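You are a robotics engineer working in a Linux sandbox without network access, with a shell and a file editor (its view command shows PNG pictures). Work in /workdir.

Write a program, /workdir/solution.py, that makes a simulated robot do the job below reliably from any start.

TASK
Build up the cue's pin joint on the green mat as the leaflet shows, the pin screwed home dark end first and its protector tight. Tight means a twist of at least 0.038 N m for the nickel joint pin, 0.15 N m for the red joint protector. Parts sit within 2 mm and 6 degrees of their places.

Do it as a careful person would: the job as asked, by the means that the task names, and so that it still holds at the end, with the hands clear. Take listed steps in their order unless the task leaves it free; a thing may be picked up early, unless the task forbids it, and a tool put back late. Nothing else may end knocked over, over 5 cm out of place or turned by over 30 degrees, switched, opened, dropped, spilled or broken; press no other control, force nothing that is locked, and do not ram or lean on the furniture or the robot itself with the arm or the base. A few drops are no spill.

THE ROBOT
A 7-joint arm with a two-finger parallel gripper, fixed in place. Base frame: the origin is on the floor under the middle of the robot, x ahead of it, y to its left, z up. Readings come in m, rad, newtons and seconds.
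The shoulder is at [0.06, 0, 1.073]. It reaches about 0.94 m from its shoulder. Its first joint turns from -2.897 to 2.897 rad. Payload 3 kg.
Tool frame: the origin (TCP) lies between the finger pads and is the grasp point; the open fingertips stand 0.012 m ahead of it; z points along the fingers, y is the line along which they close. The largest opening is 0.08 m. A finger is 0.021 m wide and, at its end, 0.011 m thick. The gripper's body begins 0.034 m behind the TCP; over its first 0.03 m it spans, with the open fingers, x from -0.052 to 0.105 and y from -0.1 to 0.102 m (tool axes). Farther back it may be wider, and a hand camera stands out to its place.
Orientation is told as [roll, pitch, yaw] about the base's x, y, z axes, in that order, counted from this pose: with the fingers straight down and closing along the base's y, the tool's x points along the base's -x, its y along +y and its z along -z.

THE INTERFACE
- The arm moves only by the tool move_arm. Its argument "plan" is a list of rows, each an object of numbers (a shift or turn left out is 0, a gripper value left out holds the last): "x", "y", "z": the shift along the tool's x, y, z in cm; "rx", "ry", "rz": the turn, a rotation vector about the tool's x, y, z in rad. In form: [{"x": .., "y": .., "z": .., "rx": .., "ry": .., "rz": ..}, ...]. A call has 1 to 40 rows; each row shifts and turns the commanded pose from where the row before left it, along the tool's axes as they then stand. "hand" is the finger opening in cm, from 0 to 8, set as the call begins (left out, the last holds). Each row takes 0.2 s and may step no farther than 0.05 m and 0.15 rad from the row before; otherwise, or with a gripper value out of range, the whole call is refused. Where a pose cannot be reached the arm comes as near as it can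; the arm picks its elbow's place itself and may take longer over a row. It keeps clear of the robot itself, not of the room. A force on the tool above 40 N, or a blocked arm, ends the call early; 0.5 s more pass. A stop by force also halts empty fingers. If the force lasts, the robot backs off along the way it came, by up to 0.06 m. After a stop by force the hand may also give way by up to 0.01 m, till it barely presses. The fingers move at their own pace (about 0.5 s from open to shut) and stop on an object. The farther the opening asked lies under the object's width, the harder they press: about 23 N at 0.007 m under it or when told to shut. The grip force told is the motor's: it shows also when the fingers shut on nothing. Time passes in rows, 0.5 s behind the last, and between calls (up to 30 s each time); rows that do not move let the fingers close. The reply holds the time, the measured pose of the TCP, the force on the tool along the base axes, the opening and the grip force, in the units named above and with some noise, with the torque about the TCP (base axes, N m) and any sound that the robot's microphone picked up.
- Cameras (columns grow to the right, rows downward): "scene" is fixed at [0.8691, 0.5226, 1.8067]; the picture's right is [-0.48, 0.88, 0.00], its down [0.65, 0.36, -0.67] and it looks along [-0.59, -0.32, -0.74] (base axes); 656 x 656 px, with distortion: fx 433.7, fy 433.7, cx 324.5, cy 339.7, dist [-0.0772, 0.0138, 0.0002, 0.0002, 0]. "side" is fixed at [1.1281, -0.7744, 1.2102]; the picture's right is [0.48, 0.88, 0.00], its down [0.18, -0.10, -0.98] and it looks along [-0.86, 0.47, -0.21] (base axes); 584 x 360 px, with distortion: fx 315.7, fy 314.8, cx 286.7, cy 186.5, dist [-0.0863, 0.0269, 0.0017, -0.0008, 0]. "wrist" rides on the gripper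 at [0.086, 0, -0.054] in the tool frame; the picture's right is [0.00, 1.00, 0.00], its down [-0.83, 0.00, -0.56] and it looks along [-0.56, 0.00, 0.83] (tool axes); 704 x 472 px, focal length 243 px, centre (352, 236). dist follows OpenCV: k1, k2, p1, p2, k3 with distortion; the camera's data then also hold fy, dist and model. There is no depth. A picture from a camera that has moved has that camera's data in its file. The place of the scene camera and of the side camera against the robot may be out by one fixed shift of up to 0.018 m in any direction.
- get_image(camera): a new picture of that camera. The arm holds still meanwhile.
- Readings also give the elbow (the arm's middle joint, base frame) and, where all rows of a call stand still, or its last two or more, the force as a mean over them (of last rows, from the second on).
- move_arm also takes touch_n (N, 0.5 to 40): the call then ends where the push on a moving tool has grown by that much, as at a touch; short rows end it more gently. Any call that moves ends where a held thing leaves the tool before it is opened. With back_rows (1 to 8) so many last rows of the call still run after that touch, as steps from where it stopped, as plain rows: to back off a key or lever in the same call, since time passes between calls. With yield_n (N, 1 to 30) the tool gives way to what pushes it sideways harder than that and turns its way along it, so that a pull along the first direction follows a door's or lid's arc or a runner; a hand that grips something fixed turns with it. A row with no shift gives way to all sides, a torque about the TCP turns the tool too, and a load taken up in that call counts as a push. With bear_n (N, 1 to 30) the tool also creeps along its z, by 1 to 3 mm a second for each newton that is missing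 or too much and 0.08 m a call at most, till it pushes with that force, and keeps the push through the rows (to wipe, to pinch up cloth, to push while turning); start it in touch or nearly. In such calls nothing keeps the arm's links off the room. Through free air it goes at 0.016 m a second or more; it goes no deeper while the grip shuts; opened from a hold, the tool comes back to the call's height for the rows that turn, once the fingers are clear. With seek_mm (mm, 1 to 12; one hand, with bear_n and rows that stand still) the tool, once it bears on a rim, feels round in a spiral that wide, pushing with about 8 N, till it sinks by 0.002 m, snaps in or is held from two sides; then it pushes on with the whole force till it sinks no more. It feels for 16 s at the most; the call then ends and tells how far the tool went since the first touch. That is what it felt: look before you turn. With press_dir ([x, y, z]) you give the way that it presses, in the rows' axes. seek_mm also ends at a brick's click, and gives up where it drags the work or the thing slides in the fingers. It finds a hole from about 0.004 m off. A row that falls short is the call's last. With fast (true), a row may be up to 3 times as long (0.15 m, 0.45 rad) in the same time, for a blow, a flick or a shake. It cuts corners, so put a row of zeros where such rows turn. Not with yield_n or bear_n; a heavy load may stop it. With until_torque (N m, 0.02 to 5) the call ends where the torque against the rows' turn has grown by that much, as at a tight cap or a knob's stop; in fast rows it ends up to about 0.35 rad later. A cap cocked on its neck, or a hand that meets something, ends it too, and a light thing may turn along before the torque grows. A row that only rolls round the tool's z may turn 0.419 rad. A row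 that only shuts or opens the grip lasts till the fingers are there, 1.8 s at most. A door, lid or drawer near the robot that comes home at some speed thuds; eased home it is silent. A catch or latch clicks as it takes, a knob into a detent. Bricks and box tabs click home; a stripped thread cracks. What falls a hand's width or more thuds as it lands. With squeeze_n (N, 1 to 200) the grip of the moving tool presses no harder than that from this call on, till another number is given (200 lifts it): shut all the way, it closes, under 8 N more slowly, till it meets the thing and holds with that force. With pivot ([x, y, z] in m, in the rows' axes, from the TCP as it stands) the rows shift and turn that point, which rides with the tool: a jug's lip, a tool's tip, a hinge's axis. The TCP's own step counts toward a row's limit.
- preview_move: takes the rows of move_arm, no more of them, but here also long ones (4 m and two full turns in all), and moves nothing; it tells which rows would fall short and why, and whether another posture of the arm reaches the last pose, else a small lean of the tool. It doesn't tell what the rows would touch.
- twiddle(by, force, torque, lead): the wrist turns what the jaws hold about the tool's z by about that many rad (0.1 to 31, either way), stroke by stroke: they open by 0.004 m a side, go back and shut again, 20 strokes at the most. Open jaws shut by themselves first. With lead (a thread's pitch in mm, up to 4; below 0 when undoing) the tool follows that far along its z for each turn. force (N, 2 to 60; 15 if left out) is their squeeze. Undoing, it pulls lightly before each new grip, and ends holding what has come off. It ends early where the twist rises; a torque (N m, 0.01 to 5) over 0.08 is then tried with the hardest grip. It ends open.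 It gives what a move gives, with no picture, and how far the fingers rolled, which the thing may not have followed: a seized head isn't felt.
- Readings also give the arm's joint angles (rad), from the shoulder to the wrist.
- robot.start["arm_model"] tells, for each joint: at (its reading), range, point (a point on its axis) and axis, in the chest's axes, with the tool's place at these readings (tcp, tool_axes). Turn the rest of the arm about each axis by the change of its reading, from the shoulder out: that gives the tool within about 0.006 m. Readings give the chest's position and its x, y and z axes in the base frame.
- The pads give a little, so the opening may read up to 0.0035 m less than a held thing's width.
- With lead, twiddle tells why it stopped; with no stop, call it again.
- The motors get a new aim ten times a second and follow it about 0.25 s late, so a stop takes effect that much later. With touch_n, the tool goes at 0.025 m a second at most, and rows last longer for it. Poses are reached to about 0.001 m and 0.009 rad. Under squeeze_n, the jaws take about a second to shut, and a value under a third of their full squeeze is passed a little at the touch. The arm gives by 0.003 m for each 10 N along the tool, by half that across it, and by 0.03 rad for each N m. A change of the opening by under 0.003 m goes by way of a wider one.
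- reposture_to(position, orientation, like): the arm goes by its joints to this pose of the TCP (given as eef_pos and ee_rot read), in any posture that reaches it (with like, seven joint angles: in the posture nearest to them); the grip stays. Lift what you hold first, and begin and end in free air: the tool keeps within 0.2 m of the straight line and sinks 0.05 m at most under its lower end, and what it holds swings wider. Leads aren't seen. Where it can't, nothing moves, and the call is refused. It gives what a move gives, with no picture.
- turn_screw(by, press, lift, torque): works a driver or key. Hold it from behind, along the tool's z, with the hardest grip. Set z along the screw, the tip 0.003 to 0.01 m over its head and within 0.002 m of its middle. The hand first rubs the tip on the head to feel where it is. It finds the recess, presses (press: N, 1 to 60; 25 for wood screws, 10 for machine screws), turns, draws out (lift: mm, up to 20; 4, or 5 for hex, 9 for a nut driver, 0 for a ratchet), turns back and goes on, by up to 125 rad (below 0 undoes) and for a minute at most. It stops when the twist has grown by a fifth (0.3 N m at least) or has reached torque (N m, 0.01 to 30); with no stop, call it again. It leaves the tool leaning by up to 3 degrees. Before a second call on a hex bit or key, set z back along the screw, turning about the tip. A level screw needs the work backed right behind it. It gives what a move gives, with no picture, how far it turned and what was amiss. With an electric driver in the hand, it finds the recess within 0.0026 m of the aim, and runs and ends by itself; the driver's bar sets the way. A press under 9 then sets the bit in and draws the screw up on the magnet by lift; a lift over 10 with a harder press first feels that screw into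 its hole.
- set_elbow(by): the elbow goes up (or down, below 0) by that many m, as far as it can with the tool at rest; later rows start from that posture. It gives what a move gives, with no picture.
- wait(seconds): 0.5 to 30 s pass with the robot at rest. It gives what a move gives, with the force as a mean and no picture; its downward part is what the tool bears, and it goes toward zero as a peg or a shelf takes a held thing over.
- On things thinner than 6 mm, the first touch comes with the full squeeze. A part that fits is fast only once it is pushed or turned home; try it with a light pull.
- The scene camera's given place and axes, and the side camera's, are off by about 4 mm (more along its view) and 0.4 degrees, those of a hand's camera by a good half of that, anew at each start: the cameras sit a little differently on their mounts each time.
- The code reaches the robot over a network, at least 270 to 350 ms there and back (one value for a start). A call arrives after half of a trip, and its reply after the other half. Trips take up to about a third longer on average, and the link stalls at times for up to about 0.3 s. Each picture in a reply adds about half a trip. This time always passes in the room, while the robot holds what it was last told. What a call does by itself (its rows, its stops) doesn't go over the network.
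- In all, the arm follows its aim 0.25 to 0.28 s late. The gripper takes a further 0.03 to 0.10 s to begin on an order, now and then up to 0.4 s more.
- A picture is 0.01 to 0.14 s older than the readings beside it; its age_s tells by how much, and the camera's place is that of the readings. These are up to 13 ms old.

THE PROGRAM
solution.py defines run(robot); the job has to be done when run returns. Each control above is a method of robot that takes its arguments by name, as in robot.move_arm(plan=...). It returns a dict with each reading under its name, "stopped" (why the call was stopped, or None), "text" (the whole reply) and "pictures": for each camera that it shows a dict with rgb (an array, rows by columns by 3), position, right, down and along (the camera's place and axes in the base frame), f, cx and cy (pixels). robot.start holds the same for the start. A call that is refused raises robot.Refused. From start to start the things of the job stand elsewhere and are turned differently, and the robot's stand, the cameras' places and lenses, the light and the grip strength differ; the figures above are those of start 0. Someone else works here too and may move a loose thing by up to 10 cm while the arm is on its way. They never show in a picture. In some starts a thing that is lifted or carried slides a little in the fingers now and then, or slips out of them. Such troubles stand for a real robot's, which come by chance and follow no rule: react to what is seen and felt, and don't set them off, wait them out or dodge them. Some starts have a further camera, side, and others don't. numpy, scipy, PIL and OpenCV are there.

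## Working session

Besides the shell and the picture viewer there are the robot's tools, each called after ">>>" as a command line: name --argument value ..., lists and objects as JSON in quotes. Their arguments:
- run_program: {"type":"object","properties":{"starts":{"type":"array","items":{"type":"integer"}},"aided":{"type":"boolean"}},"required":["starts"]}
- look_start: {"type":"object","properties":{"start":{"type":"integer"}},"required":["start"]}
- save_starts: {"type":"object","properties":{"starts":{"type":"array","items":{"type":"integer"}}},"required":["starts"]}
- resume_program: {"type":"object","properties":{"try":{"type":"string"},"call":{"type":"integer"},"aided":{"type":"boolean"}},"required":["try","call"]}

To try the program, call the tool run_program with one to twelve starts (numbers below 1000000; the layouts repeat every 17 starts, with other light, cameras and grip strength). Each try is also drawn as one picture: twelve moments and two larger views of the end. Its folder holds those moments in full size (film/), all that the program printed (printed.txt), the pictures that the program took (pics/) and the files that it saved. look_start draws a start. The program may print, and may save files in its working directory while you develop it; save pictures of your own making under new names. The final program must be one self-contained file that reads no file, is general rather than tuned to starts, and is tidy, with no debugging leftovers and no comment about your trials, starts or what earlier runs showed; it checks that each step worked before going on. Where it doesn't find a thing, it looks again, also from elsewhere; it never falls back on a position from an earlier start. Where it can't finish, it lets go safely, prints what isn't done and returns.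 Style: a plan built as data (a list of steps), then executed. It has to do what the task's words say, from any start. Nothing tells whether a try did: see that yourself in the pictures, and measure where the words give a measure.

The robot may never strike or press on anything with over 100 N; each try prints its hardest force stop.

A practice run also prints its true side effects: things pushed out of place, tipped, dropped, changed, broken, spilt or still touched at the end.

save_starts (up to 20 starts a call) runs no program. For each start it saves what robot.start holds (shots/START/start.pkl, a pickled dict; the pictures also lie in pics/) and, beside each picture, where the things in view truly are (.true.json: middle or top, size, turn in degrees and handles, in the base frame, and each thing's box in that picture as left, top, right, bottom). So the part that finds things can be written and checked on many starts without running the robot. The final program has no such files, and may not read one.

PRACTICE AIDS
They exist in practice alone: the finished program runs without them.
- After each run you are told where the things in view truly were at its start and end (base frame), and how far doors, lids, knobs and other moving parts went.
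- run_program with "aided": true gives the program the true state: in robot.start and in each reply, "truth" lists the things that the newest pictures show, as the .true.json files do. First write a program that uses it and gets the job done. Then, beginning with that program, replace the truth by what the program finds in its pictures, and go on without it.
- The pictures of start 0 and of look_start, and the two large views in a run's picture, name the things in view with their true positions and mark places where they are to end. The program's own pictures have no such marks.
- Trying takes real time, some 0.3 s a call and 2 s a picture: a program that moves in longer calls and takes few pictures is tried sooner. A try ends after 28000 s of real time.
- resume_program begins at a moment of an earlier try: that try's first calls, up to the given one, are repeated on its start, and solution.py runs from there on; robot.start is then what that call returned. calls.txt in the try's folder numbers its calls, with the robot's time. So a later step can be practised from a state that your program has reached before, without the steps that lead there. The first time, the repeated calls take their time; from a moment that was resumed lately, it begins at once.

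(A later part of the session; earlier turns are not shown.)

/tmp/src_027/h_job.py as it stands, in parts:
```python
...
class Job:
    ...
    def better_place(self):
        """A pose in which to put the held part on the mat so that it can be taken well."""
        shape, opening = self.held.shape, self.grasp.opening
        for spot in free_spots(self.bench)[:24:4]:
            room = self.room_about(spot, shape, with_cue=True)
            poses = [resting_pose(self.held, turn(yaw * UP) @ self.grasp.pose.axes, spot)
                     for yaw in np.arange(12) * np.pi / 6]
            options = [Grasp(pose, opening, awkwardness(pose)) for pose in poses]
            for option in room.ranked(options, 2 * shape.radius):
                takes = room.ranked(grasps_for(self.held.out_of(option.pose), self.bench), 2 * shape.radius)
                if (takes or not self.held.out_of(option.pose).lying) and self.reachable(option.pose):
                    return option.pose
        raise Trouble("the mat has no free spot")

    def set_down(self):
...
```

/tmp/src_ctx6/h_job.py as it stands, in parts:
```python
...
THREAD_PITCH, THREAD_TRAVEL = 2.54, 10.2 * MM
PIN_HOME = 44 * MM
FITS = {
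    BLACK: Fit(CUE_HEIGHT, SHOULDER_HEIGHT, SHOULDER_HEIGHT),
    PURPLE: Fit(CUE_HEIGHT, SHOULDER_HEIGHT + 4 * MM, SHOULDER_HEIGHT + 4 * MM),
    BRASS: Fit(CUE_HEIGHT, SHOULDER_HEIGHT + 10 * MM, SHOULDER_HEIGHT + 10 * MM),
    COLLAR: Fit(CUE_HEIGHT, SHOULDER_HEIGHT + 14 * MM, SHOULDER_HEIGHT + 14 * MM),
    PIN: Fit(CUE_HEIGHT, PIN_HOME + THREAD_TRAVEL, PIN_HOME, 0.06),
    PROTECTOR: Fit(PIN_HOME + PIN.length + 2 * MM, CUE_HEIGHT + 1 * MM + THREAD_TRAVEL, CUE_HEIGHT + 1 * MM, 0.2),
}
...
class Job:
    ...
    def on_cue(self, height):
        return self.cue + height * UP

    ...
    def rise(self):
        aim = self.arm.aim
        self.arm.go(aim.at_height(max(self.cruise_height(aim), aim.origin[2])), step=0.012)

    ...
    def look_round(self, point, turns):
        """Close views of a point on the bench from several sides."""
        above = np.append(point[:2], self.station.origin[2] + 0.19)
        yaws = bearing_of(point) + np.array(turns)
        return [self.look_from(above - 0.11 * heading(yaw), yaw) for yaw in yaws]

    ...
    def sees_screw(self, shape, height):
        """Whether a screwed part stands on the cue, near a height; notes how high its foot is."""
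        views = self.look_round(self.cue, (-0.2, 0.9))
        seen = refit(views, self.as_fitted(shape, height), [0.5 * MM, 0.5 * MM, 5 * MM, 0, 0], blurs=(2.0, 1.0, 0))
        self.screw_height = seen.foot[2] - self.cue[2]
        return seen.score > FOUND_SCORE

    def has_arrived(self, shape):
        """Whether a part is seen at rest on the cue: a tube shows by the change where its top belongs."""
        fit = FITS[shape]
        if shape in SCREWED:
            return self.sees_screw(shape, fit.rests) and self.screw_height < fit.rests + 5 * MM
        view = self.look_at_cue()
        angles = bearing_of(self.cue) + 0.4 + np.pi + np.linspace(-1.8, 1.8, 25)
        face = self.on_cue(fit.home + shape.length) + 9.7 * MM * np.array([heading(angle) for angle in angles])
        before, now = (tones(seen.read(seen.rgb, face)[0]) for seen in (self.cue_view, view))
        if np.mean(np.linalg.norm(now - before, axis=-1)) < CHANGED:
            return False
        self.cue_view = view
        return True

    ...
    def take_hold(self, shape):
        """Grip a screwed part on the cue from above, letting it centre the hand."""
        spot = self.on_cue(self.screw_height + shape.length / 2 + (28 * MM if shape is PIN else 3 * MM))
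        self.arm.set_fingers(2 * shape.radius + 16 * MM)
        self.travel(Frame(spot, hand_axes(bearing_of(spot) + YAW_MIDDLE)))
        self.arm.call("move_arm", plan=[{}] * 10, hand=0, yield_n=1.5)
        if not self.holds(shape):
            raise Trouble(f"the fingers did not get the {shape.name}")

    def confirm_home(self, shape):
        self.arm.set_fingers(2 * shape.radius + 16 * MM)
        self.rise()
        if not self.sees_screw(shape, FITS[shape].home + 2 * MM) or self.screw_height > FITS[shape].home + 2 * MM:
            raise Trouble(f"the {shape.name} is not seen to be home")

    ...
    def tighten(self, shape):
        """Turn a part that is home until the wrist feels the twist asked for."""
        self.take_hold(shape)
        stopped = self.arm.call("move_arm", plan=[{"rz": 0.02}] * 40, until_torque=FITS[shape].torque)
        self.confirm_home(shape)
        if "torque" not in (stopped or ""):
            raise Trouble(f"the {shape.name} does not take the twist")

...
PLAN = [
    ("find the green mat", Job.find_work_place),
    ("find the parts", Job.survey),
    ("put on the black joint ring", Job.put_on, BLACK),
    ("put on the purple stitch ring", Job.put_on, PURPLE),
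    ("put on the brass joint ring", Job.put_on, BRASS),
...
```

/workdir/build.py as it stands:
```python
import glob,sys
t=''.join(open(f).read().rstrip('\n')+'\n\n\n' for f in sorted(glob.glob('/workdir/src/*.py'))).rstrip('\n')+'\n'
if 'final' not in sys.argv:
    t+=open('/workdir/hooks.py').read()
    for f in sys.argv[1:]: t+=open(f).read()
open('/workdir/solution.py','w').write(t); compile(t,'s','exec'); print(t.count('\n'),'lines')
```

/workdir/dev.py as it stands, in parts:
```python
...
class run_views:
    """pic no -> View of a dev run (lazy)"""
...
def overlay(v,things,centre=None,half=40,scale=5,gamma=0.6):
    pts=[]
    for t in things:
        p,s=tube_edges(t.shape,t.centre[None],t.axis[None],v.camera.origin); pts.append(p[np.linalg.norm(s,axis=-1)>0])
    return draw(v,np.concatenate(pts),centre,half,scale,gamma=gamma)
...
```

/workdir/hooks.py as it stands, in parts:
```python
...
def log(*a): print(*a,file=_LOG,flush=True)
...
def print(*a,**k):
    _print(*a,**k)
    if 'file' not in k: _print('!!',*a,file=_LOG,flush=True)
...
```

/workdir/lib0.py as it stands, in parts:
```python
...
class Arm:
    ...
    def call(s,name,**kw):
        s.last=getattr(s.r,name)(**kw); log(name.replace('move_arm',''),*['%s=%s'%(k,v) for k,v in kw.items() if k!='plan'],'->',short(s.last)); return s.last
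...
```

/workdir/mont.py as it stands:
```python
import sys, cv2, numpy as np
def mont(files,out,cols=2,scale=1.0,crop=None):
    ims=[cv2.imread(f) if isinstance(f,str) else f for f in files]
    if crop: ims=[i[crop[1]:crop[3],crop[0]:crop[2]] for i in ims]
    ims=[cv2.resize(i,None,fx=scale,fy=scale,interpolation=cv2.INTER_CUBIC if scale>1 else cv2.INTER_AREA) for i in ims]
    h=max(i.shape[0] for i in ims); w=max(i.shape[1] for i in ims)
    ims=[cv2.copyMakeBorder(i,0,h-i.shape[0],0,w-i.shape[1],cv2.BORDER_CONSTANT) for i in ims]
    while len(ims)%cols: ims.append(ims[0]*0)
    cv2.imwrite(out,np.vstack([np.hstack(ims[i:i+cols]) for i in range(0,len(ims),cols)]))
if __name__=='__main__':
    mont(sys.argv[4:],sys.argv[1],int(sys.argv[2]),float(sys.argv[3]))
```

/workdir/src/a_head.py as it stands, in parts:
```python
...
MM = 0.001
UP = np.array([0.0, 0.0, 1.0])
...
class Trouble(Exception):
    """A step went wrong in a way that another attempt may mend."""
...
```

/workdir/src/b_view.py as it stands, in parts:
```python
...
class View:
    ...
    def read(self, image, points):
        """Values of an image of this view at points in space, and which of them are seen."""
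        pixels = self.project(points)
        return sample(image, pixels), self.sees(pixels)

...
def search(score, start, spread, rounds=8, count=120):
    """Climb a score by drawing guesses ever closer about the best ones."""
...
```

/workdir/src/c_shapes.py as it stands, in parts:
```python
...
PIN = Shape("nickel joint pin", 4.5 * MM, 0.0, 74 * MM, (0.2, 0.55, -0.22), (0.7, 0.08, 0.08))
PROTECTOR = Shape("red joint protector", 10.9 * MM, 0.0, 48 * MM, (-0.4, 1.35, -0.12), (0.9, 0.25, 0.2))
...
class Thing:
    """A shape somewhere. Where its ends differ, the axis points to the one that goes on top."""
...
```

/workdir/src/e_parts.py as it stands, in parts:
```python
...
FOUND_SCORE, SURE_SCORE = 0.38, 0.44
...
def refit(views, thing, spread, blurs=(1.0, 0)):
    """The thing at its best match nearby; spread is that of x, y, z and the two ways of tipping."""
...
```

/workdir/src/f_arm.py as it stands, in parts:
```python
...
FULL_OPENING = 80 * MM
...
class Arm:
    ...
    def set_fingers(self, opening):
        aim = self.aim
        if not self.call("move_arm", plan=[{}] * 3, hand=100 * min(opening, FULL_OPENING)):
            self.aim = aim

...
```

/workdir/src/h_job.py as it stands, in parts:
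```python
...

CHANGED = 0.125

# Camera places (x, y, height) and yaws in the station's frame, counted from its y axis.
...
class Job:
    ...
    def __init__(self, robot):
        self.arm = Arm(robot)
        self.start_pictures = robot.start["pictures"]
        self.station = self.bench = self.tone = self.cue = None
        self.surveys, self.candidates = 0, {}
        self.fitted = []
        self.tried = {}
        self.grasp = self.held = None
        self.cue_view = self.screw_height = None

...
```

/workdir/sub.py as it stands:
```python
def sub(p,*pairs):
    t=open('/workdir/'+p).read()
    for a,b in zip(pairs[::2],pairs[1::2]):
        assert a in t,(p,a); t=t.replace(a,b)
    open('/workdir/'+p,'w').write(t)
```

```bash
cd /workdir && python - <<'EOF'
import glob,re
P={'pin':[], 'prot':[]}
for f in sorted(glob.glob('runs/0[23]*/log.txt')):
    if int(f[5:8])<26: continue
    cur=None
    for l in open(f):
        if l.startswith('STEP'):
            if 'put in the pin' in l: cur='pin'
            if 'put on the protector' in l: cur='prot'
        m=re.search(r'CHECK pic (\d+) (\w+) sc ([-\d.]+) over home ([-\d.]+)',l)
        if m and cur: P[cur].append((float(m[3]),float(m[4]),f[5:-8]))
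for k,v in P.items():
    v.sort(); print(k,len(v)); print([x for x in v if x[0]<(0.44 if k=='pin' else 0.66)])
EOF
ls runs/036_start94/pics | tail -5; grep CHECK runs/036_start9*/log.txt; cat dev.py; cat src/b_view.py
```

```text
pin 147
[(0.18, -1.5, '030_start70'), (0.19, -3.0, '030_start70'), (0.19, -2.9, '030_start70'), (0.19, -2.6, '030_start80'), (0.2, 5.6, '028_start53'), (0.21, 3.7, '028_start60'), (0.21, 4.6, '030_start77'), (0.21, 4.6, '030_start77'), (0.22, -4.2, '030_start70'), (0.22, 0.8, '028_start56'), (0.22, 6.1, '030_start79'), (0.22, 8.9, '030_start79'), (0.22, 14.0, '030_start79'), (0.23, -3.5, '030_start70'), (0.23, -2.5, '030_start70'), (0.23, -1.9, '029_start73'), (0.23, -0.8, '028_start53'), (0.23, 0.5, '028_start56'), (0.23, 0.7, '028_start56'), (0.23, 13.9, '030_start79'), (0.23, 13.9, '030_start79'), (0.24, -3.1, '028_start57'), (0.24, -1.4, '028_start53'), (0.24, 0.1, '030_start79'), (0.24, 1.0, '028_start56'), (0.24, 5.1, '028_start67'), (0.25, -3.7, '030_start77'), (0.25, -3.2, '030_start77'), (0.41, -2.9, '033_start96'), (0.41, -0.7, '030_start77'), (0.41, 9.4, '030_start77'), (0.41, 10.9, '035_start96'), (0.42, 8.4, '030_start80'), (0.42, 8.7, '033_start96'), (0.43, -1.8, '031_start88'), (0.43, -1.3, '030_start77'), (0.43, 0.3, '030_start80'), (0.43, 9.5, '031_start85'), (0.43, 10.2, '031_start88')]
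prot 133
[(0.15, 4.9, '030_start77'), (0.16, 3.8, '030_start80'), (0.17, 2.1, '028_start60'), (0.17, 2.2, '028_start60'), (0.18, -2.4, '033_start100'), (0.18, -2.3, '030_start77'), (0.18, -0.9, '029_start73'), (0.19, -3.0, '031_start91'), (0.19, 3.1, '030_start70'), (0.2, -2.4, '031_start93'), (0.2, -1.6, '028_start57'), (0.2, 2.8, '030_start70'), (0.21, 1.7, '030_start70'), (0.22, 2.6, '030_start70'), (0.23, 1.5, '030_start70'), (0.24, 3.0, '028_start53'), (0.65, -1.8, '030_start80')]
959_wrist.png
974_wrist.json
974_wrist.png
990_wrist.json
990_wrist.png
runs/036_start94/log.txt:  CHECK pic 19 True sc 0.48 over home 10.6
runs/036_start94/log.txt:  CHECK pic 25 True sc 0.71 over home 9.2
runs/036_start95/log.txt:  CHECK pic 19 True sc 0.49 over home 14.3
runs/036_start95/log.txt:  CHECK pic 25 True sc 0.75 over home 7.8
import sys,glob,pickle,time; sys.path.insert(0,'/workdir')
for _f in sorted(glob.glob('/workdir/src/*.py')): exec(compile(open(_f).read(),_f,'exec'))
_vi=View.__init__
def _vi2(s,p,c=None): _vi(s,p,c); s.rgb=np.asarray(p['rgb'],np.float32)[...,:3]
View.__init__=_vi2
np.set_printoptions(precision=2,suppress=True,linewidth=200)
from geo import data
from mont import mont
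NAMES={'black':'black joint ring','purple':'purple stitch ring','brass':'brass joint ring','cream':'cream joint collar','red':'red joint protector','nickel':'nickel joint pin'}
def rot_of(rpy): return Rotation.from_euler('xyz',rpy).as_matrix()@FINGERS_DOWN
def draw(view,pts,centre=None,half=40,scale=5,colour=(0,0,255),gamma=0.8):
    px=view.project(pts); c=np.round(px.mean(0) if centre is None else view.project(centre)).astype(int)
    im=cv2.getRectSubPix((255*(np.clip(view.rgb,0,255)/255)**gamma).astype(np.uint8)[...,::-1].copy(),(2*half+1,2*half+1),(float(c[0]),float(c[1])))
    im=cv2.resize(im,None,fx=scale,fy=scale,interpolation=cv2.INTER_CUBIC)
    for p,ok in zip((px-c+half+0.5)*scale-0.5,view.sees(px)): cv2.circle(im,tuple(np.round(p*8).astype(int).tolist()),8,colour if ok else (255,0,255),-1,cv2.LINE_AA,3)
    return im
def views_of(s,dz=1.0,dx=0.0):
    d=data(s); o,ax,r=pickle.load(open('/workdir/mount.pkl','rb'))[s]; m=Frame(o,ax)
    true=Frame(o+r[:3]*MM+[dx*MM,0,dz*MM],turn(r[3]*MM*ax[:,2])@ax); V={}
    for k,p in d['pics'].items():
        v=View(p); a=v.camera.compose(m.inverse()); b=Frame(p['eef_pos'],rot_of(p['ee_rot']))
        t=Frame((a.origin+b.origin)/2,a.axes); v.camera=t.compose(true); v.tool=t; v.clear[296:,:300]=0; v.clear[296:,400:]=0; v.clear[440:]=0; V[k]=v
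    Y=d['Y']-np.pi/2; c=np.array(d['truth']['blue chalk box']['centre']); c[2]=0.74
    d['stub']=level_frame(c+turn(Y*UP)@[0.25,0.125,0],Y)
    return d,V
class run_views:
    """pic no -> View of a dev run (lazy)"""
    def __init__(s,run):
        import os
        s.fs=[f for f in sorted(glob.glob(run+'/pics/*_wrist.png'),key=lambda f:int(os.path.basename(f).split('_')[0])) if not os.path.basename(f).startswith('000')]
        s.d={}; f=open(run+'/views.pkl','rb')
        while True:
            try: r=pickle.load(f)
            except EOFError: break
            s.d[r[0]]=r
    def __getitem__(s,k):
        import json
        k,n,co,ca,ho,ha,w,tone=s.d[k]; fs=s.fs
        j=json.load(open(fs[k-1][:-3]+'json')); p=dict(rgb=cv2.imread(fs[k-1])[...,::-1],f=j['f'],cx=j['cx'],cy=j['cy'])
        v=View(p,Frame(co,ca)); h=Frame(ho,ha); v.file=fs[k-1]; v.raw=p['rgb']; v.hand=h; v.w=w
        for corners in box_corners(hand_boxes(w,w)[:7]): v.hide(h.to_world(corners))
        if tone is not None: v.balance(tone)
        return v
def overlay(v,things,centre=None,half=40,scale=5,gamma=0.6):
    pts=[]
    for t in things:
        p,s=tube_edges(t.shape,t.centre[None],t.axis[None],v.camera.origin); pts.append(p[np.linalg.norm(s,axis=-1)>0])
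    return draw(v,np.concatenate(pts),centre,half,scale,gamma=gamma)
def surveys_of(run):
    """(pic, views, bench, {name: (station place mm, tilt)}) for each survey of a dev run"""
    import re
    V=run_views(run); L=open(run+'/log.txt').read().split('\n'); st=None
    for i,l in enumerate(L):
        if not l.startswith('SURVEY'): continue
        k=int(l.split()[2]); first=st is None; ks=range(k-8,k-3) if first else range(k-4,k+1)
        where={m[0][-3:]:(np.array(m[1].split(),float),m[2]) for m in re.findall(r'(\w+)\[(.*?)\]/(\w+)',L[i+1])}
        def make(ks=ks,l=l):
            views=[V[n] for n in ks]; o=np.array(re.findall(r'\[(.*?)\]',l)[0].split(),float)*MM
            s=refine_station(views,level_frame(o,views[2].hand.yaw-np.pi/2),2*MM); tone=mat_tone(views,s); [v.balance(tone) for v in views]
            return views,Bench(s,find_board(views[1:]+views[:1],s),leaflet_foot(views,s))
        st=1; yield k,make,where
# --------------------------------------------------------------------------
# Pictures
# --------------------------------------------------------------------------

def sample(image, pixels, method=cv2.INTER_LINEAR):
    """Values of an image at an array of (column, row) positions."""
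    flat = np.asarray(pixels, np.float32).reshape(-1, 2)
    count = len(flat)
    flat = np.pad(flat, ((0, 512 - count % 512), (0, 0))).reshape(-1, 512, 2)
    values = cv2.remap(image, flat, None, method, borderMode=cv2.BORDER_REPLICATE)
    values = values.reshape(-1, *image.shape[2:])[:count]
    return values.reshape(np.shape(pixels)[:-1] + image.shape[2:])


def tones(rgb):
    """Logarithmic brightness and two colour differences, which shade leaves alone."""
    r, g, b = np.moveaxis(np.log(rgb + 14.0), -1, 0)
    return np.stack([(r + g + b) / 3, r - g, g - b], -1).astype(np.float32)


def grain(tone):
    """Products (xx, yy, xy) of the tone's gradient, evened out in strength."""
    products = np.zeros(tone.shape, np.float32)
    for channel in np.moveaxis(tone, -1, 0):
        dx, dy = (cv2.Scharr(channel, -1, *order, scale=0.1) for order in ((1, 0), (0, 1)))
        for index, (first, second) in enumerate(((dx, dx), (dy, dy), (dx, dy))):
            products[..., index] += first * second
    size = np.sqrt(products[..., :1] + products[..., 1:2]) + 1e-6
    products /= size * (size + 0.25)
    return products


def camera_of(picture):
    axes = np.column_stack([picture["right"], picture["down"], picture["along"]])
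    return Frame(np.array(picture["position"], float), Rotation.from_matrix(axes).as_matrix())


class View:
    """A picture together with its camera."""

    def __init__(self, picture, camera=None):
        self.tone = tones(cv2.GaussianBlur(np.asarray(picture["rgb"], np.float32)[..., :3], (0, 0), 0.55))
        self.camera = camera or camera_of(picture)
        self.focal = np.array([picture["f"], picture.get("fy") or picture["f"]])
        self.centre = np.array([picture["cx"], picture["cy"]]) - 0.5
        self.distortion = picture.get("dist")
        self.clear = np.zeros(self.tone.shape[:2], np.uint8)
        self.clear[3:-3, 3:-3] = 1
        self.grains, self.likeness = {}, {}
        self.green = np.clip((-self.tone[..., 1] - 0.15) / 0.15, 0, 1) * (self.tone[..., 2] > 0.08)

    def balance(self, mat_tone):
        """Take the mat's tone as the origin of all tones."""
        self.tone = self.tone - np.float32(mat_tone)
        self.likeness = {}

    def like(self, shape):
        """Image of how well each pixel's tone suits a shape, 0 to 1."""
        if shape not in self.likeness:
            off = (self.tone - np.float32(shape.tone)) / np.float32(shape.spread)
            self.likeness = dict(list(self.likeness.items())[-2:])
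            self.likeness[shape] = np.exp(-0.5 * np.einsum("ijk,ijk->ij", off, off))
        return self.likeness[shape]

    def grain_at(self, pixels, blur):
        """The blurred grain at pixels. It is kept in bytes, and at twice the picture's size while sharp."""
        if not self.grains:
            products = grain(cv2.resize(self.tone, None, fx=2, fy=2, interpolation=cv2.INTER_CUBIC))
            products[..., 2] += 0.5
            self.grains[0] = cv2.convertScaleAbs(products, alpha=250)
        if blur not in self.grains:
            blurred = cv2.GaussianBlur(self.grains[0], (0, 0), 2 * blur)
            self.grains[blur] = cv2.resize(blurred, None, fx=0.5, fy=0.5, interpolation=cv2.INTER_AREA)
        return sample(self.grains[blur], pixels if blur else 2 * pixels + 0.5) / 250 - [0, 0, 0.5]

    def pixels(self, local):
        """Picture positions of points given in the camera's axes."""
        flat = local[..., :2] / np.maximum(local[..., 2:], 1e-3)
        if self.distortion is not None:
            k1, k2, _, _, k3 = self.distortion
            r2 = np.minimum(np.sum(flat * flat, -1, keepdims=True), 2.0)
            flat = flat * (1 + r2 * (k1 + r2 * (k2 + r2 * k3)))
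        return np.clip(flat * self.focal + self.centre, -9999, 9999)

    def project(self, points):
        return self.pixels(self.camera.to_local(points))

    def hide(self, corners):
        """Mark what lies behind a convex body as not seen."""
        hull = cv2.convexHull(np.round(self.project(corners)).astype(np.int32))
        cv2.fillConvexPoly(self.clear, hull, 0)
        cv2.polylines(self.clear, [hull], True, 0, 3)

    def sees(self, pixels):
        return sample(self.clear, pixels, cv2.INTER_NEAREST) > 0

    def read(self, image, points):
        """Values of an image of this view at points in space, and which of them are seen."""
        pixels = self.project(points)
        return sample(image, pixels), self.sees(pixels)

    def edge_support(self, edges, blur):
        """How much of the edges shows in the picture, running the same way, and their length, in pixels."""
        points, steps = edges
        pixels = self.project(points)
        dx, dy = np.moveaxis(10 * (self.project(points + 0.1 * steps) - pixels), -1, 0)
        length, seen = np.hypot(dx, dy) + 1e-9, self.sees(pixels)
        xx, yy, xy = np.moveaxis(self.grain_at(pixels, blur), -1, 0)
        shown = (xx * dy * dy + yy * dx * dx - 2 * xy * dx * dy) / length
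        return np.sum(seen * shown, -1), np.sum(seen * length, -1)


def edge_score(views, edges_for, blur):
    """Share, up to 1, of a shape's edges that the views bear out."""
    shown, length = np.sum([view.edge_support(edges_for(view), blur) for view in views], 0)
    return shown / (length + 5.0)


def contrast(views, image_of, region_for):
    """Mean of an image at the inner points of a region less that at the outer ones, where seen."""
    sums = 0.0
    for view in views:
        readings = [view.read(image_of(view), points) for points in region_for(view)]
        sums = sums + np.array([[(value * seen).mean(-1), seen.mean(-1)] for value, seen in readings])
    (inside, inside_seen), (outside, outside_seen) = sums
    return inside / (inside_seen + 0.3) - outside / (outside_seen + 0.01)


def search(score, start, spread, rounds=8, count=120):
    """Climb a score by drawing guesses ever closer about the best ones."""
    random = np.random.default_rng(0)
    spread = np.asarray(spread, float)
    mean, shape = np.zeros(len(spread)), np.eye(len(spread))
    for _ in range(rounds):
        draws = mean + random.standard_normal((count, len(spread))) @ np.linalg.cholesky(shape).T
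        draws[0] = mean
        best = draws[np.argsort(-score(start + draws * spread))[:count // 8]]
        shape = 0.8 * (best - mean).T @ (best - mean) / len(best) + 0.1 * shape
        mean = best.mean(0)
    found = start + mean * spread
    return found, float(score(found[None])[0])


def fit_edges(views, edges_at, start, spread):
    """Parameters at which edges_at(parameters, view) best meets the views, and the score."""
    found, spread = np.asarray(start, float), np.asarray(spread, float)
    for blur, share in ((1.2, 1.0), (0, 0.3)):
        found, score = search(lambda guesses: edge_score(views, lambda view: edges_at(guesses, view), blur),
                              found, spread * share)
    return found, score


def straight_edges(segments, spacing):
    """Points along line segments, each with the step that it stands for."""
    points, steps = [], []
    for start, end in np.asarray(segments, float):
        count = max(2, int(np.linalg.norm(end - start) / spacing))
        points.append(start + np.outer((np.arange(count) + 0.5) / count, end - start))
        steps.append(np.tile((end - start) / count, (count, 1)))
    return np.concatenate(points), np.concatenate(steps)


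def placed(points, poses):
    """Points of a level thing at each of several poses (x, y, z, yaw)."""
    return points @ turn(poses[:, 3:4] * UP).transpose(0, 2, 1) + poses[:, None, :3]


def placed_edges(edges, poses):
    return placed(edges[0], poses), placed(edges[1], poses * [0, 0, 0, 1])
```

```bash
cd /workdir && cat > /tmp/pv.py <<'EOF'
exec(open('/workdir/dev.py').read())
import re
ims=[]
for run,cue in (('runs/036_start94',(0.29,0.753,0.74)),('runs/036_start95',(0.39,0.603,0.74)),('runs/035_start96',(0.24,0.753,0.74))):
    V=run_views(run); k=int(re.search(r'CHECK pic (\d+)',open(run+'/log.txt').read())[1])
    ks=[x for x in sorted(V.d) if x<=k][-2:]
    t=Thing(PIN,np.array(cue)+(PIN_HOME+THREAD_TRAVEL+PIN.length/2)*UP,UP)
    for x in ks:
        v=V[x]; ims.append(overlay(v,[t],half=75,scale=3))
cv2.imwrite('v/pv.png',np.vstack([np.hstack(ims[0::2]),np.hstack(ims[1::2])]))
EOF
python /tmp/pv.py
```

```text
(no output)
```

View /workdir/v/pv.png

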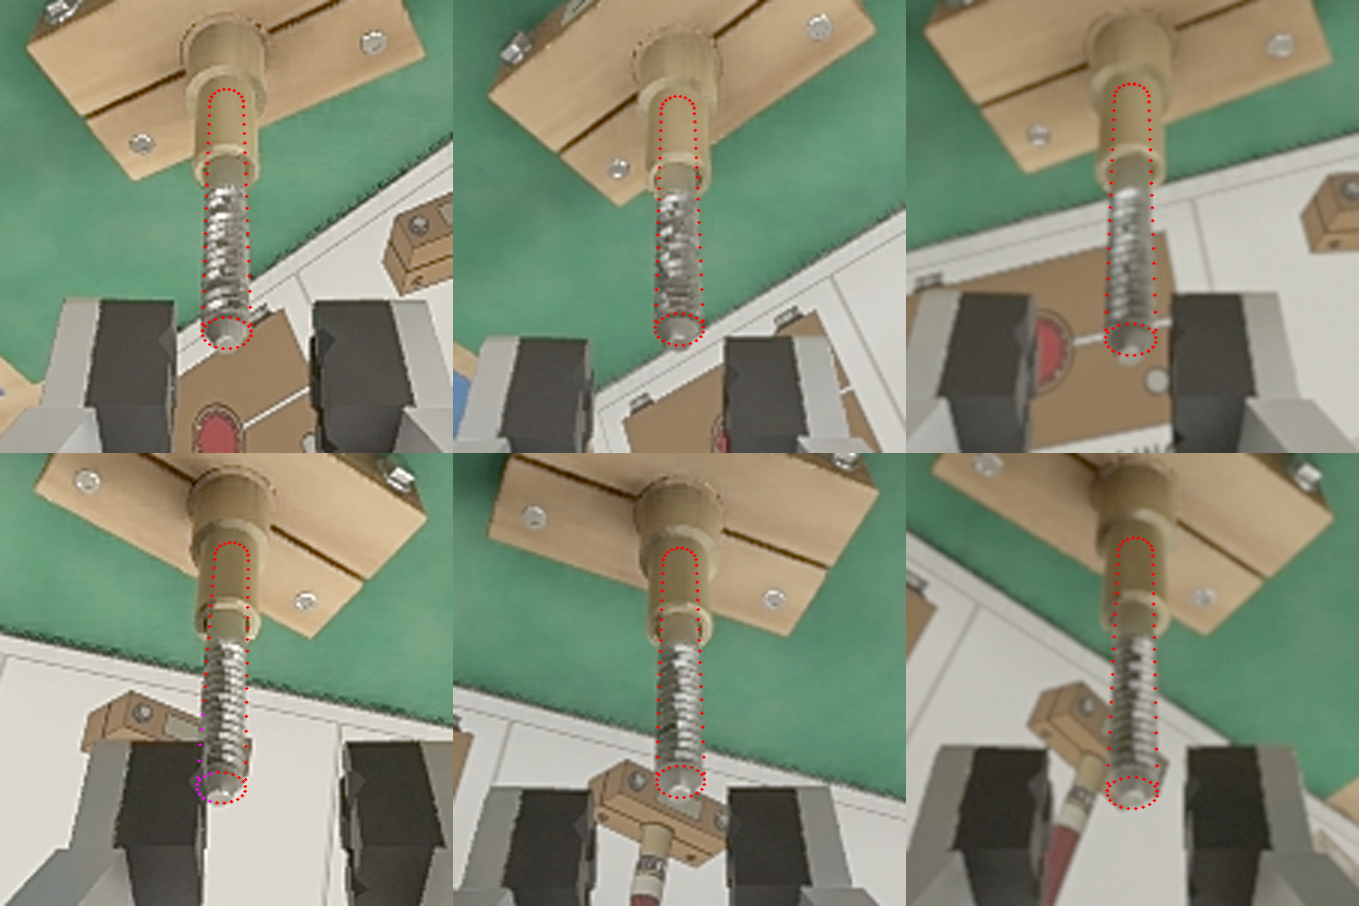

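```bash
cd /workdir && cat > /tmp/pv2.py <<'EOF'
exec(open('/workdir/dev.py').read())
import re
for run in ('runs/036_start94','runs/036_start95','runs/035_start94','runs/035_start95','runs/035_start96'):
    cue={'94':(0.29,0.753,0.74),'95':(0.39,0.603,0.74),'96':(0.24,0.753,0.74)}[run[-2:]]
    V=run_views(run); L=open(run+'/log.txt').read()
    for sh,m in zip((PIN,PROTECTOR),re.findall(r'CHECK pic (\d+)',L)):
        k=int(m); views=[V[x] for x in [x for x in sorted(V.d) if x<=k][-2:]]; out=[]
        for length in (sh.length,40*MM,30*MM,20*MM,12*MM):
          o=[]
          for guess in (0,-8*MM):
            top=np.array(cue)+(FITS[sh].rests+guess+sh.length)*UP
            t=Thing(replace(sh,length=length),top-length/2*UP,UP)
            s=refit(views,t,[0.5*MM,0.5*MM,5*MM,0,0],blurs=(2.0,1.0,0))
            o.append('%5.1f'%((s.centre-t.centre)[2]*1000+guess*1000))
          out.append('/'.join(o)+' (%.2f)'%s.score)
        print(run[5:],sh.name[:6],*out)
EOF
python /tmp/pv2.py
```

```text
036_start94 nickel   0.2/  0.2 (0.49)  -7.2/ -7.2 (0.61)  -4.5/ -7.2 (0.61)  -9.3/-15.8 (0.64)  -9.7/-15.7 (0.58)
036_start94 red jo  -4.2/-12.8 (0.23)  -3.8/-12.8 (0.23)  -3.8/-12.9 (0.24)  -3.8/-12.9 (0.24)  -4.0/ -4.0 (0.25)
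036_start95 nickel   1.1/  1.1 (0.50)   1.0/ -5.9 (0.58)  -0.8/ -3.7 (0.60) -11.3/-13.9 (0.60)  -9.1/-17.5 (0.56)
036_start95 red jo  -8.0/ -7.9 (0.21)  -8.2/-10.5 (0.26)  -8.4/ -8.4 (0.23)   9.6/ -8.0 (0.25)   7.7/ -8.5 (0.25)
035_start94 nickel  -0.8/ -0.7 (0.50)  -2.2/ -2.3 (0.60)  -0.9/ -8.3 (0.61) -14.1/-14.7 (0.61) -13.7/-13.7 (0.59)
035_start94 red jo  -3.6/ -8.8 (0.18)  -2.8/ -2.8 (0.19)  -3.1/ -3.1 (0.20)  -2.5/ -2.4 (0.26)   4.2/ -3.0 (0.27)
035_start95 nickel  -0.0/ -0.1 (0.50)  -0.5/ -4.1 (0.58)  -3.6/ -3.6 (0.61)  -0.1/-15.3 (0.58)   0.1/-12.8 (0.54)
035_start95 red jo  -8.0/ -8.0 (0.22)  -8.1/ -8.2 (0.25)  -7.3/ -8.0 (0.22)   9.9/ -7.8 (0.23)  10.5/ -7.5 (0.23)
035_start96 nickel  -0.8/ -0.9 (0.41)  -4.9/ -4.9 (0.51)  -5.4/ -7.3 (0.52)  -0.9/-15.2 (0.51)  -0.9/ -0.9 (0.46)
035_start96 red jo   2.5/-13.5 (0.19)   2.5/  2.5 (0.20)  12.0/  1.0 (0.22)   1.0/  1.0 (0.26)  13.4/  1.0 (0.27)
```

```bash
cd /workdir && cat sub.py && python - <<'EOF'
from sub import sub
sub('src/h_job.py',
'''CUE_HEIGHT + 1 * MM, 0.2),''','''CUE_HEIGHT + 1 * MM, 0.21),''',
'''CHANGED = 0.125
''','''# The least change of tone that shows a tube on the cue, and the least score of a screwed part standing there.
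CHANGED, STANDING_SCORE = 0.125, 0.33
''',
'''        self.surveys, self.candidates = 0, {}
''','''        self.surveys = self.checks = 0
        self.candidates = {}
''',
'''        views = self.look_round(self.cue, (-0.2, 0.9))
''','''        self.checks += 1
        self.arm.set_fingers(FULL_OPENING)
        views = self.look_round(self.cue, np.array([-0.6, 0.2, 1.0]) + 0.2 * (self.checks % 3))
''',
'''        return seen.score > FOUND_SCORE

''','''        return seen.score > STANDING_SCORE

''',
'''self.screw_height < fit.rests + 5 * MM''','''self.screw_height < fit.rests + THREAD_TRAVEL''',
'''        spot = self.on_cue(self.screw_height + shape.length / 2 + (28 * MM if shape is PIN else 3 * MM))
''','''        foot = np.clip(self.screw_height, FITS[shape].home, FITS[shape].rests)
        spot = self.on_cue(foot + shape.length / 2 + (28 * MM if shape is PIN else 3 * MM))
''',
'''        if not self.sees_screw(shape, FITS[shape].home + 2 * MM) or self.screw_height > FITS[shape].home + 2 * MM:
''','''        home = FITS[shape].home
        if not self.sees_screw(shape, home + 2 * MM) or self.screw_height > home + THREAD_TRAVEL / 2:
''',
'''        """Turn a part that is home until the wrist feels the twist asked for."""
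        self.take_hold(shape)
        stopped = self.arm.call("move_arm", plan=[{"rz": 0.02}] * 40, until_torque=FITS[shape].torque)
        self.confirm_home(shape)
        if "torque" not in (stopped or ""):
''','''        """Turn a part that is home until the wrist feels the twist, so slowly that the stop does not swing it back."""
        self.take_hold(shape)
        stops = [self.arm.call("move_arm", plan=[{"rz": 0.005}] * 40, until_torque=FITS[shape].torque)
                 for _ in range(3)]
        self.confirm_home(shape)
        if not any("torque" in stop for stop in stops if stop):
''')
EOF
cat src/d_scene.py src/g_grasp.py
```

```text
def sub(p,*pairs):
    t=open('/workdir/'+p).read()
    for a,b in zip(pairs[::2],pairs[1::2]):
        assert a in t,(p,a); t=t.replace(a,b)
    open('/workdir/'+p,'w').write(t)
# --------------------------------------------------------------------------
# The work place. Its frame lies on the bench under the cue, y away from the robot.
# --------------------------------------------------------------------------

@dataclass(frozen=True)
class Block:
    """A box that stands on the bench, about its frame's y offset."""
    half_x: float
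    half_y: float
    height: float
    y: float = 0.0

    def edges(self, spacing, grown=0.0):
        """The outline of the top."""
        x, y = self.half_x + grown, self.half_y + grown
        corners = np.array([(-x, -y, 0), (x, -y, 0), (x, y, 0), (-x, y, 0)]) + (0, self.y, self.height)
        return straight_edges(np.stack([corners, np.roll(corners, 1, 0)], 1), spacing)

    def bands(self, spacing, offsets):
        return np.concatenate([self.edges(spacing, offset)[0] for offset in offsets])

    def top_points(self, spacing):
        x, y = np.meshgrid(*[np.linspace(-half, half, int(2 * half / spacing) + 2) for half in (self.half_x, self.half_y)])
        return np.column_stack([x.ravel(), y.ravel() + self.y, np.full(x.size, self.height)])

    def skin(self, spacing=4 * MM):
        """Points on the top and the walls."""
        walls = [self.edges(spacing)[0] - drop * UP for drop in np.arange(8 * MM, self.height - 4 * MM, 8 * MM)]
        return np.concatenate([self.top_points(spacing), *walls])

    def covers(self, points, margin=0.0):
        return ((np.abs(points[..., 0]) < self.half_x + margin)
                & (np.abs(points[..., 1] - self.y) < self.half_y + margin))


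MAT = Block(181.6 * MM, 189.6 * MM, 0.0, -53.4 * MM)
CLAMP = Block(52.3 * MM, 30.2 * MM, 27.3 * MM)
CLAMP_BOLTS = np.array(list(product((-44, -40, -36, 36, 40, 44), [-35.5], (10, 18)))) * MM
BOARD = Block(162 * MM, 32 * MM, 10 * MM)
PEG_PLACES = np.array([-135, -81, -27, 27, 81, 135]) * MM
HOLDER_PLACE = 81 * MM
SHOULDER_HEIGHT = 52 * MM
CUE_HEIGHT = 82 * MM
BAND_OFFSETS = np.array([3, 9, 20]) * MM


def rough_mat(view, height):
    """Middle and heading (up to a quarter turn) of the green mat in one picture, or None."""
    step = 4 * MM
    line = np.arange(-1.2, 1.2, step)
    rows = [view.read(view.green, np.column_stack(np.broadcast_arrays(line, y, height))) for y in line]
    green, seen = map(np.array, zip(*rows))
    mask = cv2.morphologyEx(((green > 0.5) & seen).astype(np.uint8), cv2.MORPH_OPEN, np.ones((2, 2)))
    _, labels, stats, _ = cv2.connectedComponentsWithStats(mask)
    mask[stats[labels, cv2.CC_STAT_AREA] * step ** 2 < 0.004] = 0
    mask = cv2.morphologyEx(mask, cv2.MORPH_CLOSE, np.ones((21, 21)))
    patches = cv2.findContours(mask, cv2.RETR_EXTERNAL, cv2.CHAIN_APPROX_SIMPLE)[0]
    for patch in sorted(patches, key=cv2.contourArea, reverse=True):
        middle, sides, degrees = cv2.minAreaRect(patch)
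        if min(sides) * step < MAT.half_x:
            continue
        scale = (MAT.half_x + MAT.half_y) / (np.mean(sides) * step)
        point = np.append(np.array(middle) * step - 1.2, height)
        point = view.camera.origin + scale * (point - view.camera.origin)
        square = max(sides) < 1.5 * min(sides) and cv2.contourArea(patch) > 0.5 * np.prod(sides)
        if square and 0.6 < scale < 1.5 and np.hypot(*point[:2]) < 1.0:
            return point, np.radians(degrees)
    return None


def find_station(views, middle, yaw):
    """Pose of the work place from the outlines of the mat and the clamp, or None."""
    green = np.concatenate([MAT.bands(0.05, -BAND_OFFSETS), CLAMP.bands(0.02, BAND_OFFSETS + 4 * MM)])
    other = np.concatenate([MAT.bands(0.05, BAND_OFFSETS), CLAMP.bands(0.02, -BAND_OFFSETS)])

    def score(poses):
        region = placed(green, poses), placed(other, poses)
        return contrast(views, lambda view: view.green, lambda view: region)

    turns = yaw + np.arange(4) * np.pi / 2
    tries = [search(score, np.append(middle - MAT.y * heading(angle + np.pi / 2), angle), [0.02, 0.02, 0.02, 0.04])
             for angle in turns]
    pose, best = max(tries, key=lambda found: found[1])
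    return refine_station(views, level_frame(pose[:3], pose[3]), 3 * MM) if best > 0.5 else None


def refine_station(views, station, spread):
    edges = [np.concatenate(both) for both in zip(MAT.edges(0.015), CLAMP.edges(0.005))]
    pose, _ = fit_edges(views, lambda poses, view: placed_edges(edges, poses),
                        np.append(station.origin, station.yaw), [spread] * 3 + [3 * spread])
    return level_frame(pose[:3], pose[3])


def find_cue(views, station):
    """The point on the bench under the cue's axis, from the outline of its tenon."""
    middle = (CUE_HEIGHT - TENON.length / 2) * UP

    def edges_at(centres, view):
        return tube_edges(TENON, centres, np.tile(UP, (len(centres), 1)), view.camera.origin)

    centre, _ = fit_edges(views, edges_at, station.origin + middle, [1.5 * MM, 1.5 * MM, 0.5 * MM])
    return np.append(centre[:2], (centre[2] - middle[2] + station.origin[2]) / 2)


def mat_tone(views, station):
    points = station.to_world(MAT.bands(0.01, [-0.03, -0.06, -0.09]))
    samples = []
    for view in views:
        green, seen = view.read(view.green, points)
        samples.append(view.read(view.tone, points)[0][seen & (green > 0.9)])
    return np.median(np.concatenate(samples), 0)


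def leaflet_foot(views, station):
    """A line (its x and y values) that the leaflet's foot keeps behind, from how far back the mat shows."""
    x, y = np.meshgrid(np.linspace(-0.17, 0.17, 18), np.arange(0.035, MAT.y + MAT.half_y, 0.005))
    points = station.to_world(np.stack([x, y, 0 * x], -1))
    readings = [view.read(view.green, points) for view in views]
    depths = np.where(sum(seen & (green > 0.7) for green, seen in readings) > 1, y, y[0]).max(0)
    return np.r_[-0.45, x[0], 0.45], np.r_[depths[0] - 0.1, depths, depths[-1] - 0.1]


def find_board(views, station):
    """Pose of the parts board, or None."""
    wood, other = BOARD.bands(0.03, -BAND_OFFSETS[:2]), BOARD.bands(0.03, BAND_OFFSETS[:2] + 3 * MM)

    def score(poses):
        region = placed(wood, poses), placed(other, poses)
        return contrast(views[:3], lambda view: view.like(WOOD), lambda view: region)

    x, y, yaw = np.meshgrid(np.arange(-0.15, 0.151, 0.03), np.arange(-0.27, 0.1, 0.012), np.arange(-0.6, 0.61, 0.1))
    poses = np.column_stack([station.to_world(np.column_stack([x.flat, y.flat, 0 * x.ravel()])),
                             station.yaw + yaw.ravel()])
    pose, best = search(score, poses[np.argmax(score(poses))], [0.02, 0.02, 1e-6, 0.04])
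    if best < 0.25:
        return None
    edges = BOARD.edges(0.008)
    pose, _ = fit_edges(views, lambda poses, view: placed_edges(edges, poses), pose, [3 * MM, 3 * MM, 1e-6, 0.01])
    return level_frame(pose[:3], pose[3])


# --------------------------------------------------------------------------
# Choosing hand poses
# --------------------------------------------------------------------------

AMPLE_ROOM, LEAST_ROOM = 5 * MM, -1 * MM
MAKESHIFT = 9 * MM
SLIDE = 40 * MM


@dataclass
class Grasp:
    """A hand pose about a part, with the fingers' opening on the part and on the way to it.

    Where low is set, the fingertips all but touch what the part rests on. A makeshift
    grasp serves only to move the part to a better place.
    """
    pose: Frame
    width: float
    opening: float
    cost: float
    low: bool = False
    makeshift: bool = False


class Room:
    """The space about a place on the bench that the hand may use."""

    def __init__(self, bench, things, place):
        self.station, self.leaflet = bench.station, bench.leaflet
        pegs = [Thing(HOLDER if x == HOLDER_PLACE else PEG, np.array([x, 0, 0]), UP).out_of(bench.board)
                for x in PEG_PLACES]
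        points = np.concatenate([bench.board.to_world(BOARD.skin()), bench.station.to_world(CLAMP.skin()),
                                 bench.station.to_world(CLAMP_BOLTS), *(thing.skin() for thing in pegs + things)])
        self.points = points[np.linalg.norm((points - place)[:, :2], axis=1) < 0.2]
        self.half_width = max(0.22, abs(self.station.to_local(place)[0]) + 0.03)

    def clearance(self, grasp):
        """The least gap between the hand and what stands about, the fingertips' support left out."""
        pose, opening, closed = grasp.pose, grasp.opening, max(0.0, grasp.width - 2 * MM)
        x, y, height = self.station.to_local(pose.to_world(hand_points(opening))).T
        aside = np.abs(x) - self.half_width
        gaps = [np.min(np.interp(x, *self.leaflet) + 0.65 * height - y), np.min(np.maximum(-aside, height - 0.03)),
                np.min(np.maximum(0.075 - aside, height - 0.17)), height[16:].min() - 2 * MM]
        if min(gaps) < LEAST_ROOM:
            return min(gaps)
        local, boxes = pose.to_local(self.points)[:, None], hand_boxes(opening, closed)
        apart = np.maximum(boxes[:, 0] - local, local - boxes[:, 1]).max(-1)
        support = (local[:, 0, 2] > TIP - 2 * MM) | (self.points[:, 2] < self.station.origin[2] + height.min() + 2 * MM)
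        apart[support, :2] = AMPLE_ROOM
        bulging = np.linalg.norm(local - BULGES, axis=-1) - BULGE_RADIUS
        return min(*gaps, apart.min(initial=AMPLE_ROOM), bulging.min(initial=AMPLE_ROOM))

    def ranked(self, grasps):
        """Grasps that have room, those with most room for their cost first."""
        rated = []
        for grasp in sorted(grasps, key=lambda grasp: grasp.cost):
            if sum(worth > AMPLE_ROOM - grasp.cost for worth, _ in rated) > 5:
                break
            if within_reach(grasp.pose):
                room = self.clearance(grasp)
                rated += [(room - grasp.cost, grasp)] * bool(room > LEAST_ROOM)
        return [grasp for _, grasp in sorted(rated, key=lambda pair: -pair[0])]

    def best(self, grasps, reachable):
        """The best grasp that has room and can be reached, or None."""
        return next((grasp for grasp in self.ranked(grasps)[:40] if reachable(grasp.pose)), None)

    def openness(self, spots):
        """How far spots are from everything that stands about; what is tall counts as nearer."""
        distances = np.linalg.norm(spots[:, None, :2] - self.points[:, :2], axis=-1)
        return np.min(distances - 0.5 * (self.points[:, 2] - self.station.origin[2]), 1, initial=1.0)

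    def free_slides(self, thing):
        """Level shifts on which an upright thing runs into nothing, those that end most in the open first."""
        higher = self.points[self.points[:, 2] > thing.foot[2] + 2 * MM]
        shifts = SLIDE * np.array([heading(angle) for angle in self.station.yaw + np.arange(16) * np.pi / 8])
        ways = thing.centre + np.linspace(0, 1, 11)[:, None, None] * shifts
        gaps = np.linalg.norm(ways[:, :, None, :2] - higher[:, :2], axis=-1).min(-1, initial=1.0)
        free = gaps.min(0) > np.minimum(gaps[0] - 0.5 * MM, thing.shape.radius + 2 * MM)
        start, end = self.station.to_local(ways[[0, -1]])
        free &= MAT.covers(end, -0.02) & (end[:, 1] < np.maximum(start[:, 1] + 1 * MM, -0.04))
        return shifts[free][np.argsort(-self.openness(ways[-1][free]))]


def awkwardness(pose):
    """A small cost for turning the wrist far from where the camera faces outward."""
    return 0.25 * MM * abs(wrap(pose.yaw - bearing_of(pose.origin) - 0.3))


def hand_directions(thing, makeshift):
    """Hand axes that close across a thing, each with a cost."""
    level = across(thing.axis)[0] if tilt_of(thing.axis) > 0.01 else np.array([0.0, 1.0, 0.0])
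    axes, skews, spins = [thing.axis], [0.0], np.arange(48) * np.pi / 24
    if thing.lying:
        axes += [-thing.axis] * (thing.shape not in SCREWED)
        spins = np.add.outer((0, np.pi), (-0.15, 0, 0.15)).ravel()
        pitches = {-1.15: 0.0, 0.8: 0.5, 0.95: 1.5, -1.3: 2.5, 1.1: 3.0, 1.25: 4.0}
        if makeshift:
            axes, skews = [thing.axis], np.arange(-2, 3) * 0.15
            pitches = {way * (np.pi / 2 + lean): 2 * abs(lean) for way in (-1, 1) for lean in np.arange(-3, 4) * 0.25}
    elif thing.shape.thin and tilt_of(thing.axis) > 0.3:
        spins = np.add.outer((0, np.pi), np.arange(-3, 4) * 0.2).ravel()
        pitches = {pitch: 5 * abs(pitch) for pitch in np.arange(-4, 5) * (0.2 if makeshift else 0.1)}
    else:
        pitches = {0.0: 0.0, 0.15: 2.0, -0.15: 2.0}
        if makeshift:
            pitches = {0.3: 0.0, -0.3: 0.0, -0.45: 1.0, -0.6: 2.0}
        elif not thing.shape.thin:
            pitches.update({0.35: 4.0, -0.35: 4.0})
    for axis, skew, spin, (pitch, cost) in product(axes, skews, spins, pitches.items()):
        closing = turn(spin * axis) @ level
        hand = turn(skew * UP) @ np.column_stack([np.cross(closing, -axis), closing, -axis]) @ turn([0, -pitch, 0])
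        if hand[2, 2] < -0.5:
            yield hand, (cost + 10 * abs(closing[2]) + 10 * abs(skew)) * MM + MAKESHIFT * makeshift


def endwise_directions(thing):
    """Hand axes that close on the two ends of a lying thing, each with a cost."""
    down = unit(thing.axis * thing.axis[2] - UP)
    for way, lean in product((-1, 1), np.arange(-3, 4) * 0.2):
        closing, pointing = way * thing.axis, turn(lean * thing.axis) @ down
        cost = MAKESHIFT + (2 * abs(lean) + (12 if thing.shape is PIN else 2)) * MM
        yield np.column_stack([np.cross(closing, pointing), closing, pointing]), cost


def grasps_for(thing, bench, makeshift=False):
    """Ways to hold a thing, each as deep as the bench and the board let the fingertips go."""
    shape = thing.shape
    directions = [*hand_directions(thing, makeshift), *(endwise_directions(thing) if makeshift and thing.lying else ())]
    asides = np.linspace(-1, 1, 9) * (8.4 if makeshift else 7.2) * MM
    aheads = np.array([2, 4, 6, 8, 9, 10, 10.6, 11.2] + [11.6] * makeshift) * MM
    holds = np.stack(np.meshgrid(asides, [0.0], aheads), -1)[0]
    plays = (14 * MM, 0.0), (7 * MM, 1.2 * MM)
    for (hand, cost), (play, tight) in product(directions, plays):
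        skew = abs(hand[:, 1] @ thing.axis)
        width, swept, along = (shape.length, 0.0, 1.3 * MM) if skew > 0.9 else (2 * shape.radius, 21 * MM * skew, 10 * MM)
        spot = thing.centre + thing.axis * along * (shape is PIN)
        opening = min(width + play + swept, FULL_OPENING)
        tips = np.array([(x, side * y, TIP) for x in np.linspace(-10.5, 10.5, 8) * MM for side in (-1, 1)
                         for y in (width / 2, opening / 2 + 12 * MM)]) @ hand.T
        origins = spot - holds @ hand.T
        points = origins[:, :, None] + tips
        gaps = np.min(points[..., 2] - bench.floor(points), -1) - 0.4 * MM
        for row in np.flatnonzero(gaps.max(1) > 0):
            depth = np.argmax(gaps[row] > 0)
            gap = gaps[row, depth]
            low = bool(gap < 2.1 * MM)
            pose = Frame(origins[row, depth] - UP * gap * low, hand)
            aside, _, ahead = pose.to_local(spot)
            shallow = 1.5 * max(0.0, ahead - 9.5 * MM) + 0.2 * max(0.0, ahead - 5 * MM)
            penalty = tight + 0.5 * abs(aside) + shallow + awkwardness(pose)
            yield Grasp(pose, width, opening, cost + penalty, low, makeshift)


def presses_for(thing):
    """Ways to lay the lowest edge of the shut fingertips on the top of an upright thing."""
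    offsets = np.array(list(product((-5, 0, 5), (-9, 0, 9), [0]))) * MM
    for yaw, lean, offset in product(np.arange(24) * np.pi / 12, (-0.75, -0.5, -0.25, 0.25, 0.5), offsets):
        axes = hand_axes(yaw, lean)
        spot = thing.centre + thing.shape.length / 2 * UP + turn(yaw * UP) @ offset
        pose = Frame(spot - axes @ [-np.sign(axes[2, 0]) * 10.5 * MM, 0, TIP], axes)
        yield Grasp(pose, 0.0, 0.0, abs(lean) * MM + 0.15 * np.linalg.norm(offset) + awkwardness(pose))


def free_spots(bench):
    """Points of the mat, those farthest from everything else first."""
    x, y = np.meshgrid(np.arange(-0.14, 0.141, 0.02), np.arange(-0.19, 0.0, 0.02))
    spots = bench.station.to_world(np.column_stack([x.flat, y.flat, 0 * x.ravel()]))
    return spots[np.argsort(-Room(bench, bench.others(None), spots.mean(0)).openness(spots))]


def resting_pose(held, width, axes, spot):
    """The hand pose with given axes in which a held thing or the fingertips touch the bench, over a spot."""
    tips = box_corners(hand_boxes(width, width)[:2]).reshape(-1, 3)
    lowest = np.min(np.concatenate([held.skin(), tips]) @ axes[2])
    return Frame(spot - axes @ held.centre, axes).at_height(spot[2] - lowest)


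def centred(held):
    """A thing in the tool frame as the fingers align it: midway between them, square to their travel or along it."""
    kept = [0, 1, 0] if abs(held.axis[1]) > 0.9 else [1, 0, 1]
    return replace(held, centre=held.centre * [1, 0, 1], axis=unit(held.axis * kept))


def upright_pose(held, yaw, foot):
    """The hand pose, turned to a yaw, in which a held thing stands upright with its foot at a point."""
    axes = hand_axes(yaw, np.arctan2(-held.axis[0], -held.axis[2]))
    return Frame(foot - axes @ held.foot, axes)
```

```bash
cd /workdir && python - <<'EOF'
from sub import sub
sub('src/h_job.py',
'''        """A pose in which to put the held part on the mat so that it can be taken well."""''',
'''        """A pose in which to put the held part on the mat so that it can be taken well, else the one it came from."""''',
'''        raise Trouble("the mat has no free spot")
''','''        return self.grasp.pose
''')
EOF
cat > tq.py <<'EOF'


# dev only: is it left at the stop?
def _angle(j,sh):
    r=j.arm.robot.get_image(camera='wrist'); t=[t for t in r['truth'] if t['name']==sh.name]
    return t[0].get('yaw') if t else None
def _a(j,sh): log('ANGLE',sh.name,_angle(j,sh))
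def _probe(j,sh):
    a=_angle(j,sh); j.take_hold(sh); b=_angle(j,sh); j.arm.call('move_arm',plan=[{'rz':0.02}]*15)
    log('PROBE',sh.name,'left',a,'gripped',b,'after 0.3 rad more',_angle(j,sh)); j.arm.set_fingers(2*sh.radius+16*MM); j.rise()
PLAN[12:12]=[('p',_probe,PROTECTOR)]; PLAN[11:11]=[('a',_a,PROTECTOR)]; PLAN[9:9]=[('p',_probe,PIN)]; PLAN[8:8]=[('a',_a,PIN)]
EOF
python build.py tq.py; grep -h -o -E "hand=0 yield.* g [0-9]+" runs/03[13]_start*/log.txt | sed -E 's/.* g //' | uniq | tr '\n' ' '; for d in runs/03[13]_start* runs/027*; do echo -n "$d:"; grep -h -o -E "hand=0 yield.* g [0-9]+" $d/log.txt | sed -E 's/.* g //' | head -1; done | tr '\n' ' '
```

```text
1809 lines
43 44 43 22 21 41 40 41 23 22 23 40 39 44 40 33 32 33 27 31 32 31 38 28 29 39 40 39 40 32 31 35 36 40 runs/031_start85:43 runs/031_start86:22 runs/031_start87:41 runs/031_start88:23 runs/031_start89:40 runs/031_start90:44 runs/031_start91:40 runs/031_start92:33 runs/031_start93:27 runs/033_start100:31 runs/033_start101:38 runs/033_start94:28 runs/033_start95:39 runs/033_start96:32 runs/033_start97:35 runs/033_start98:36 runs/033_start99:40 runs/027_start34:41 runs/027_start38:39 runs/027_start39:27 runs/027_start40:28 runs/027_start43:44 runs/027_start46:35 runs/027_start47:37 runs/027_start48:24 runs/027_start49:36 
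```

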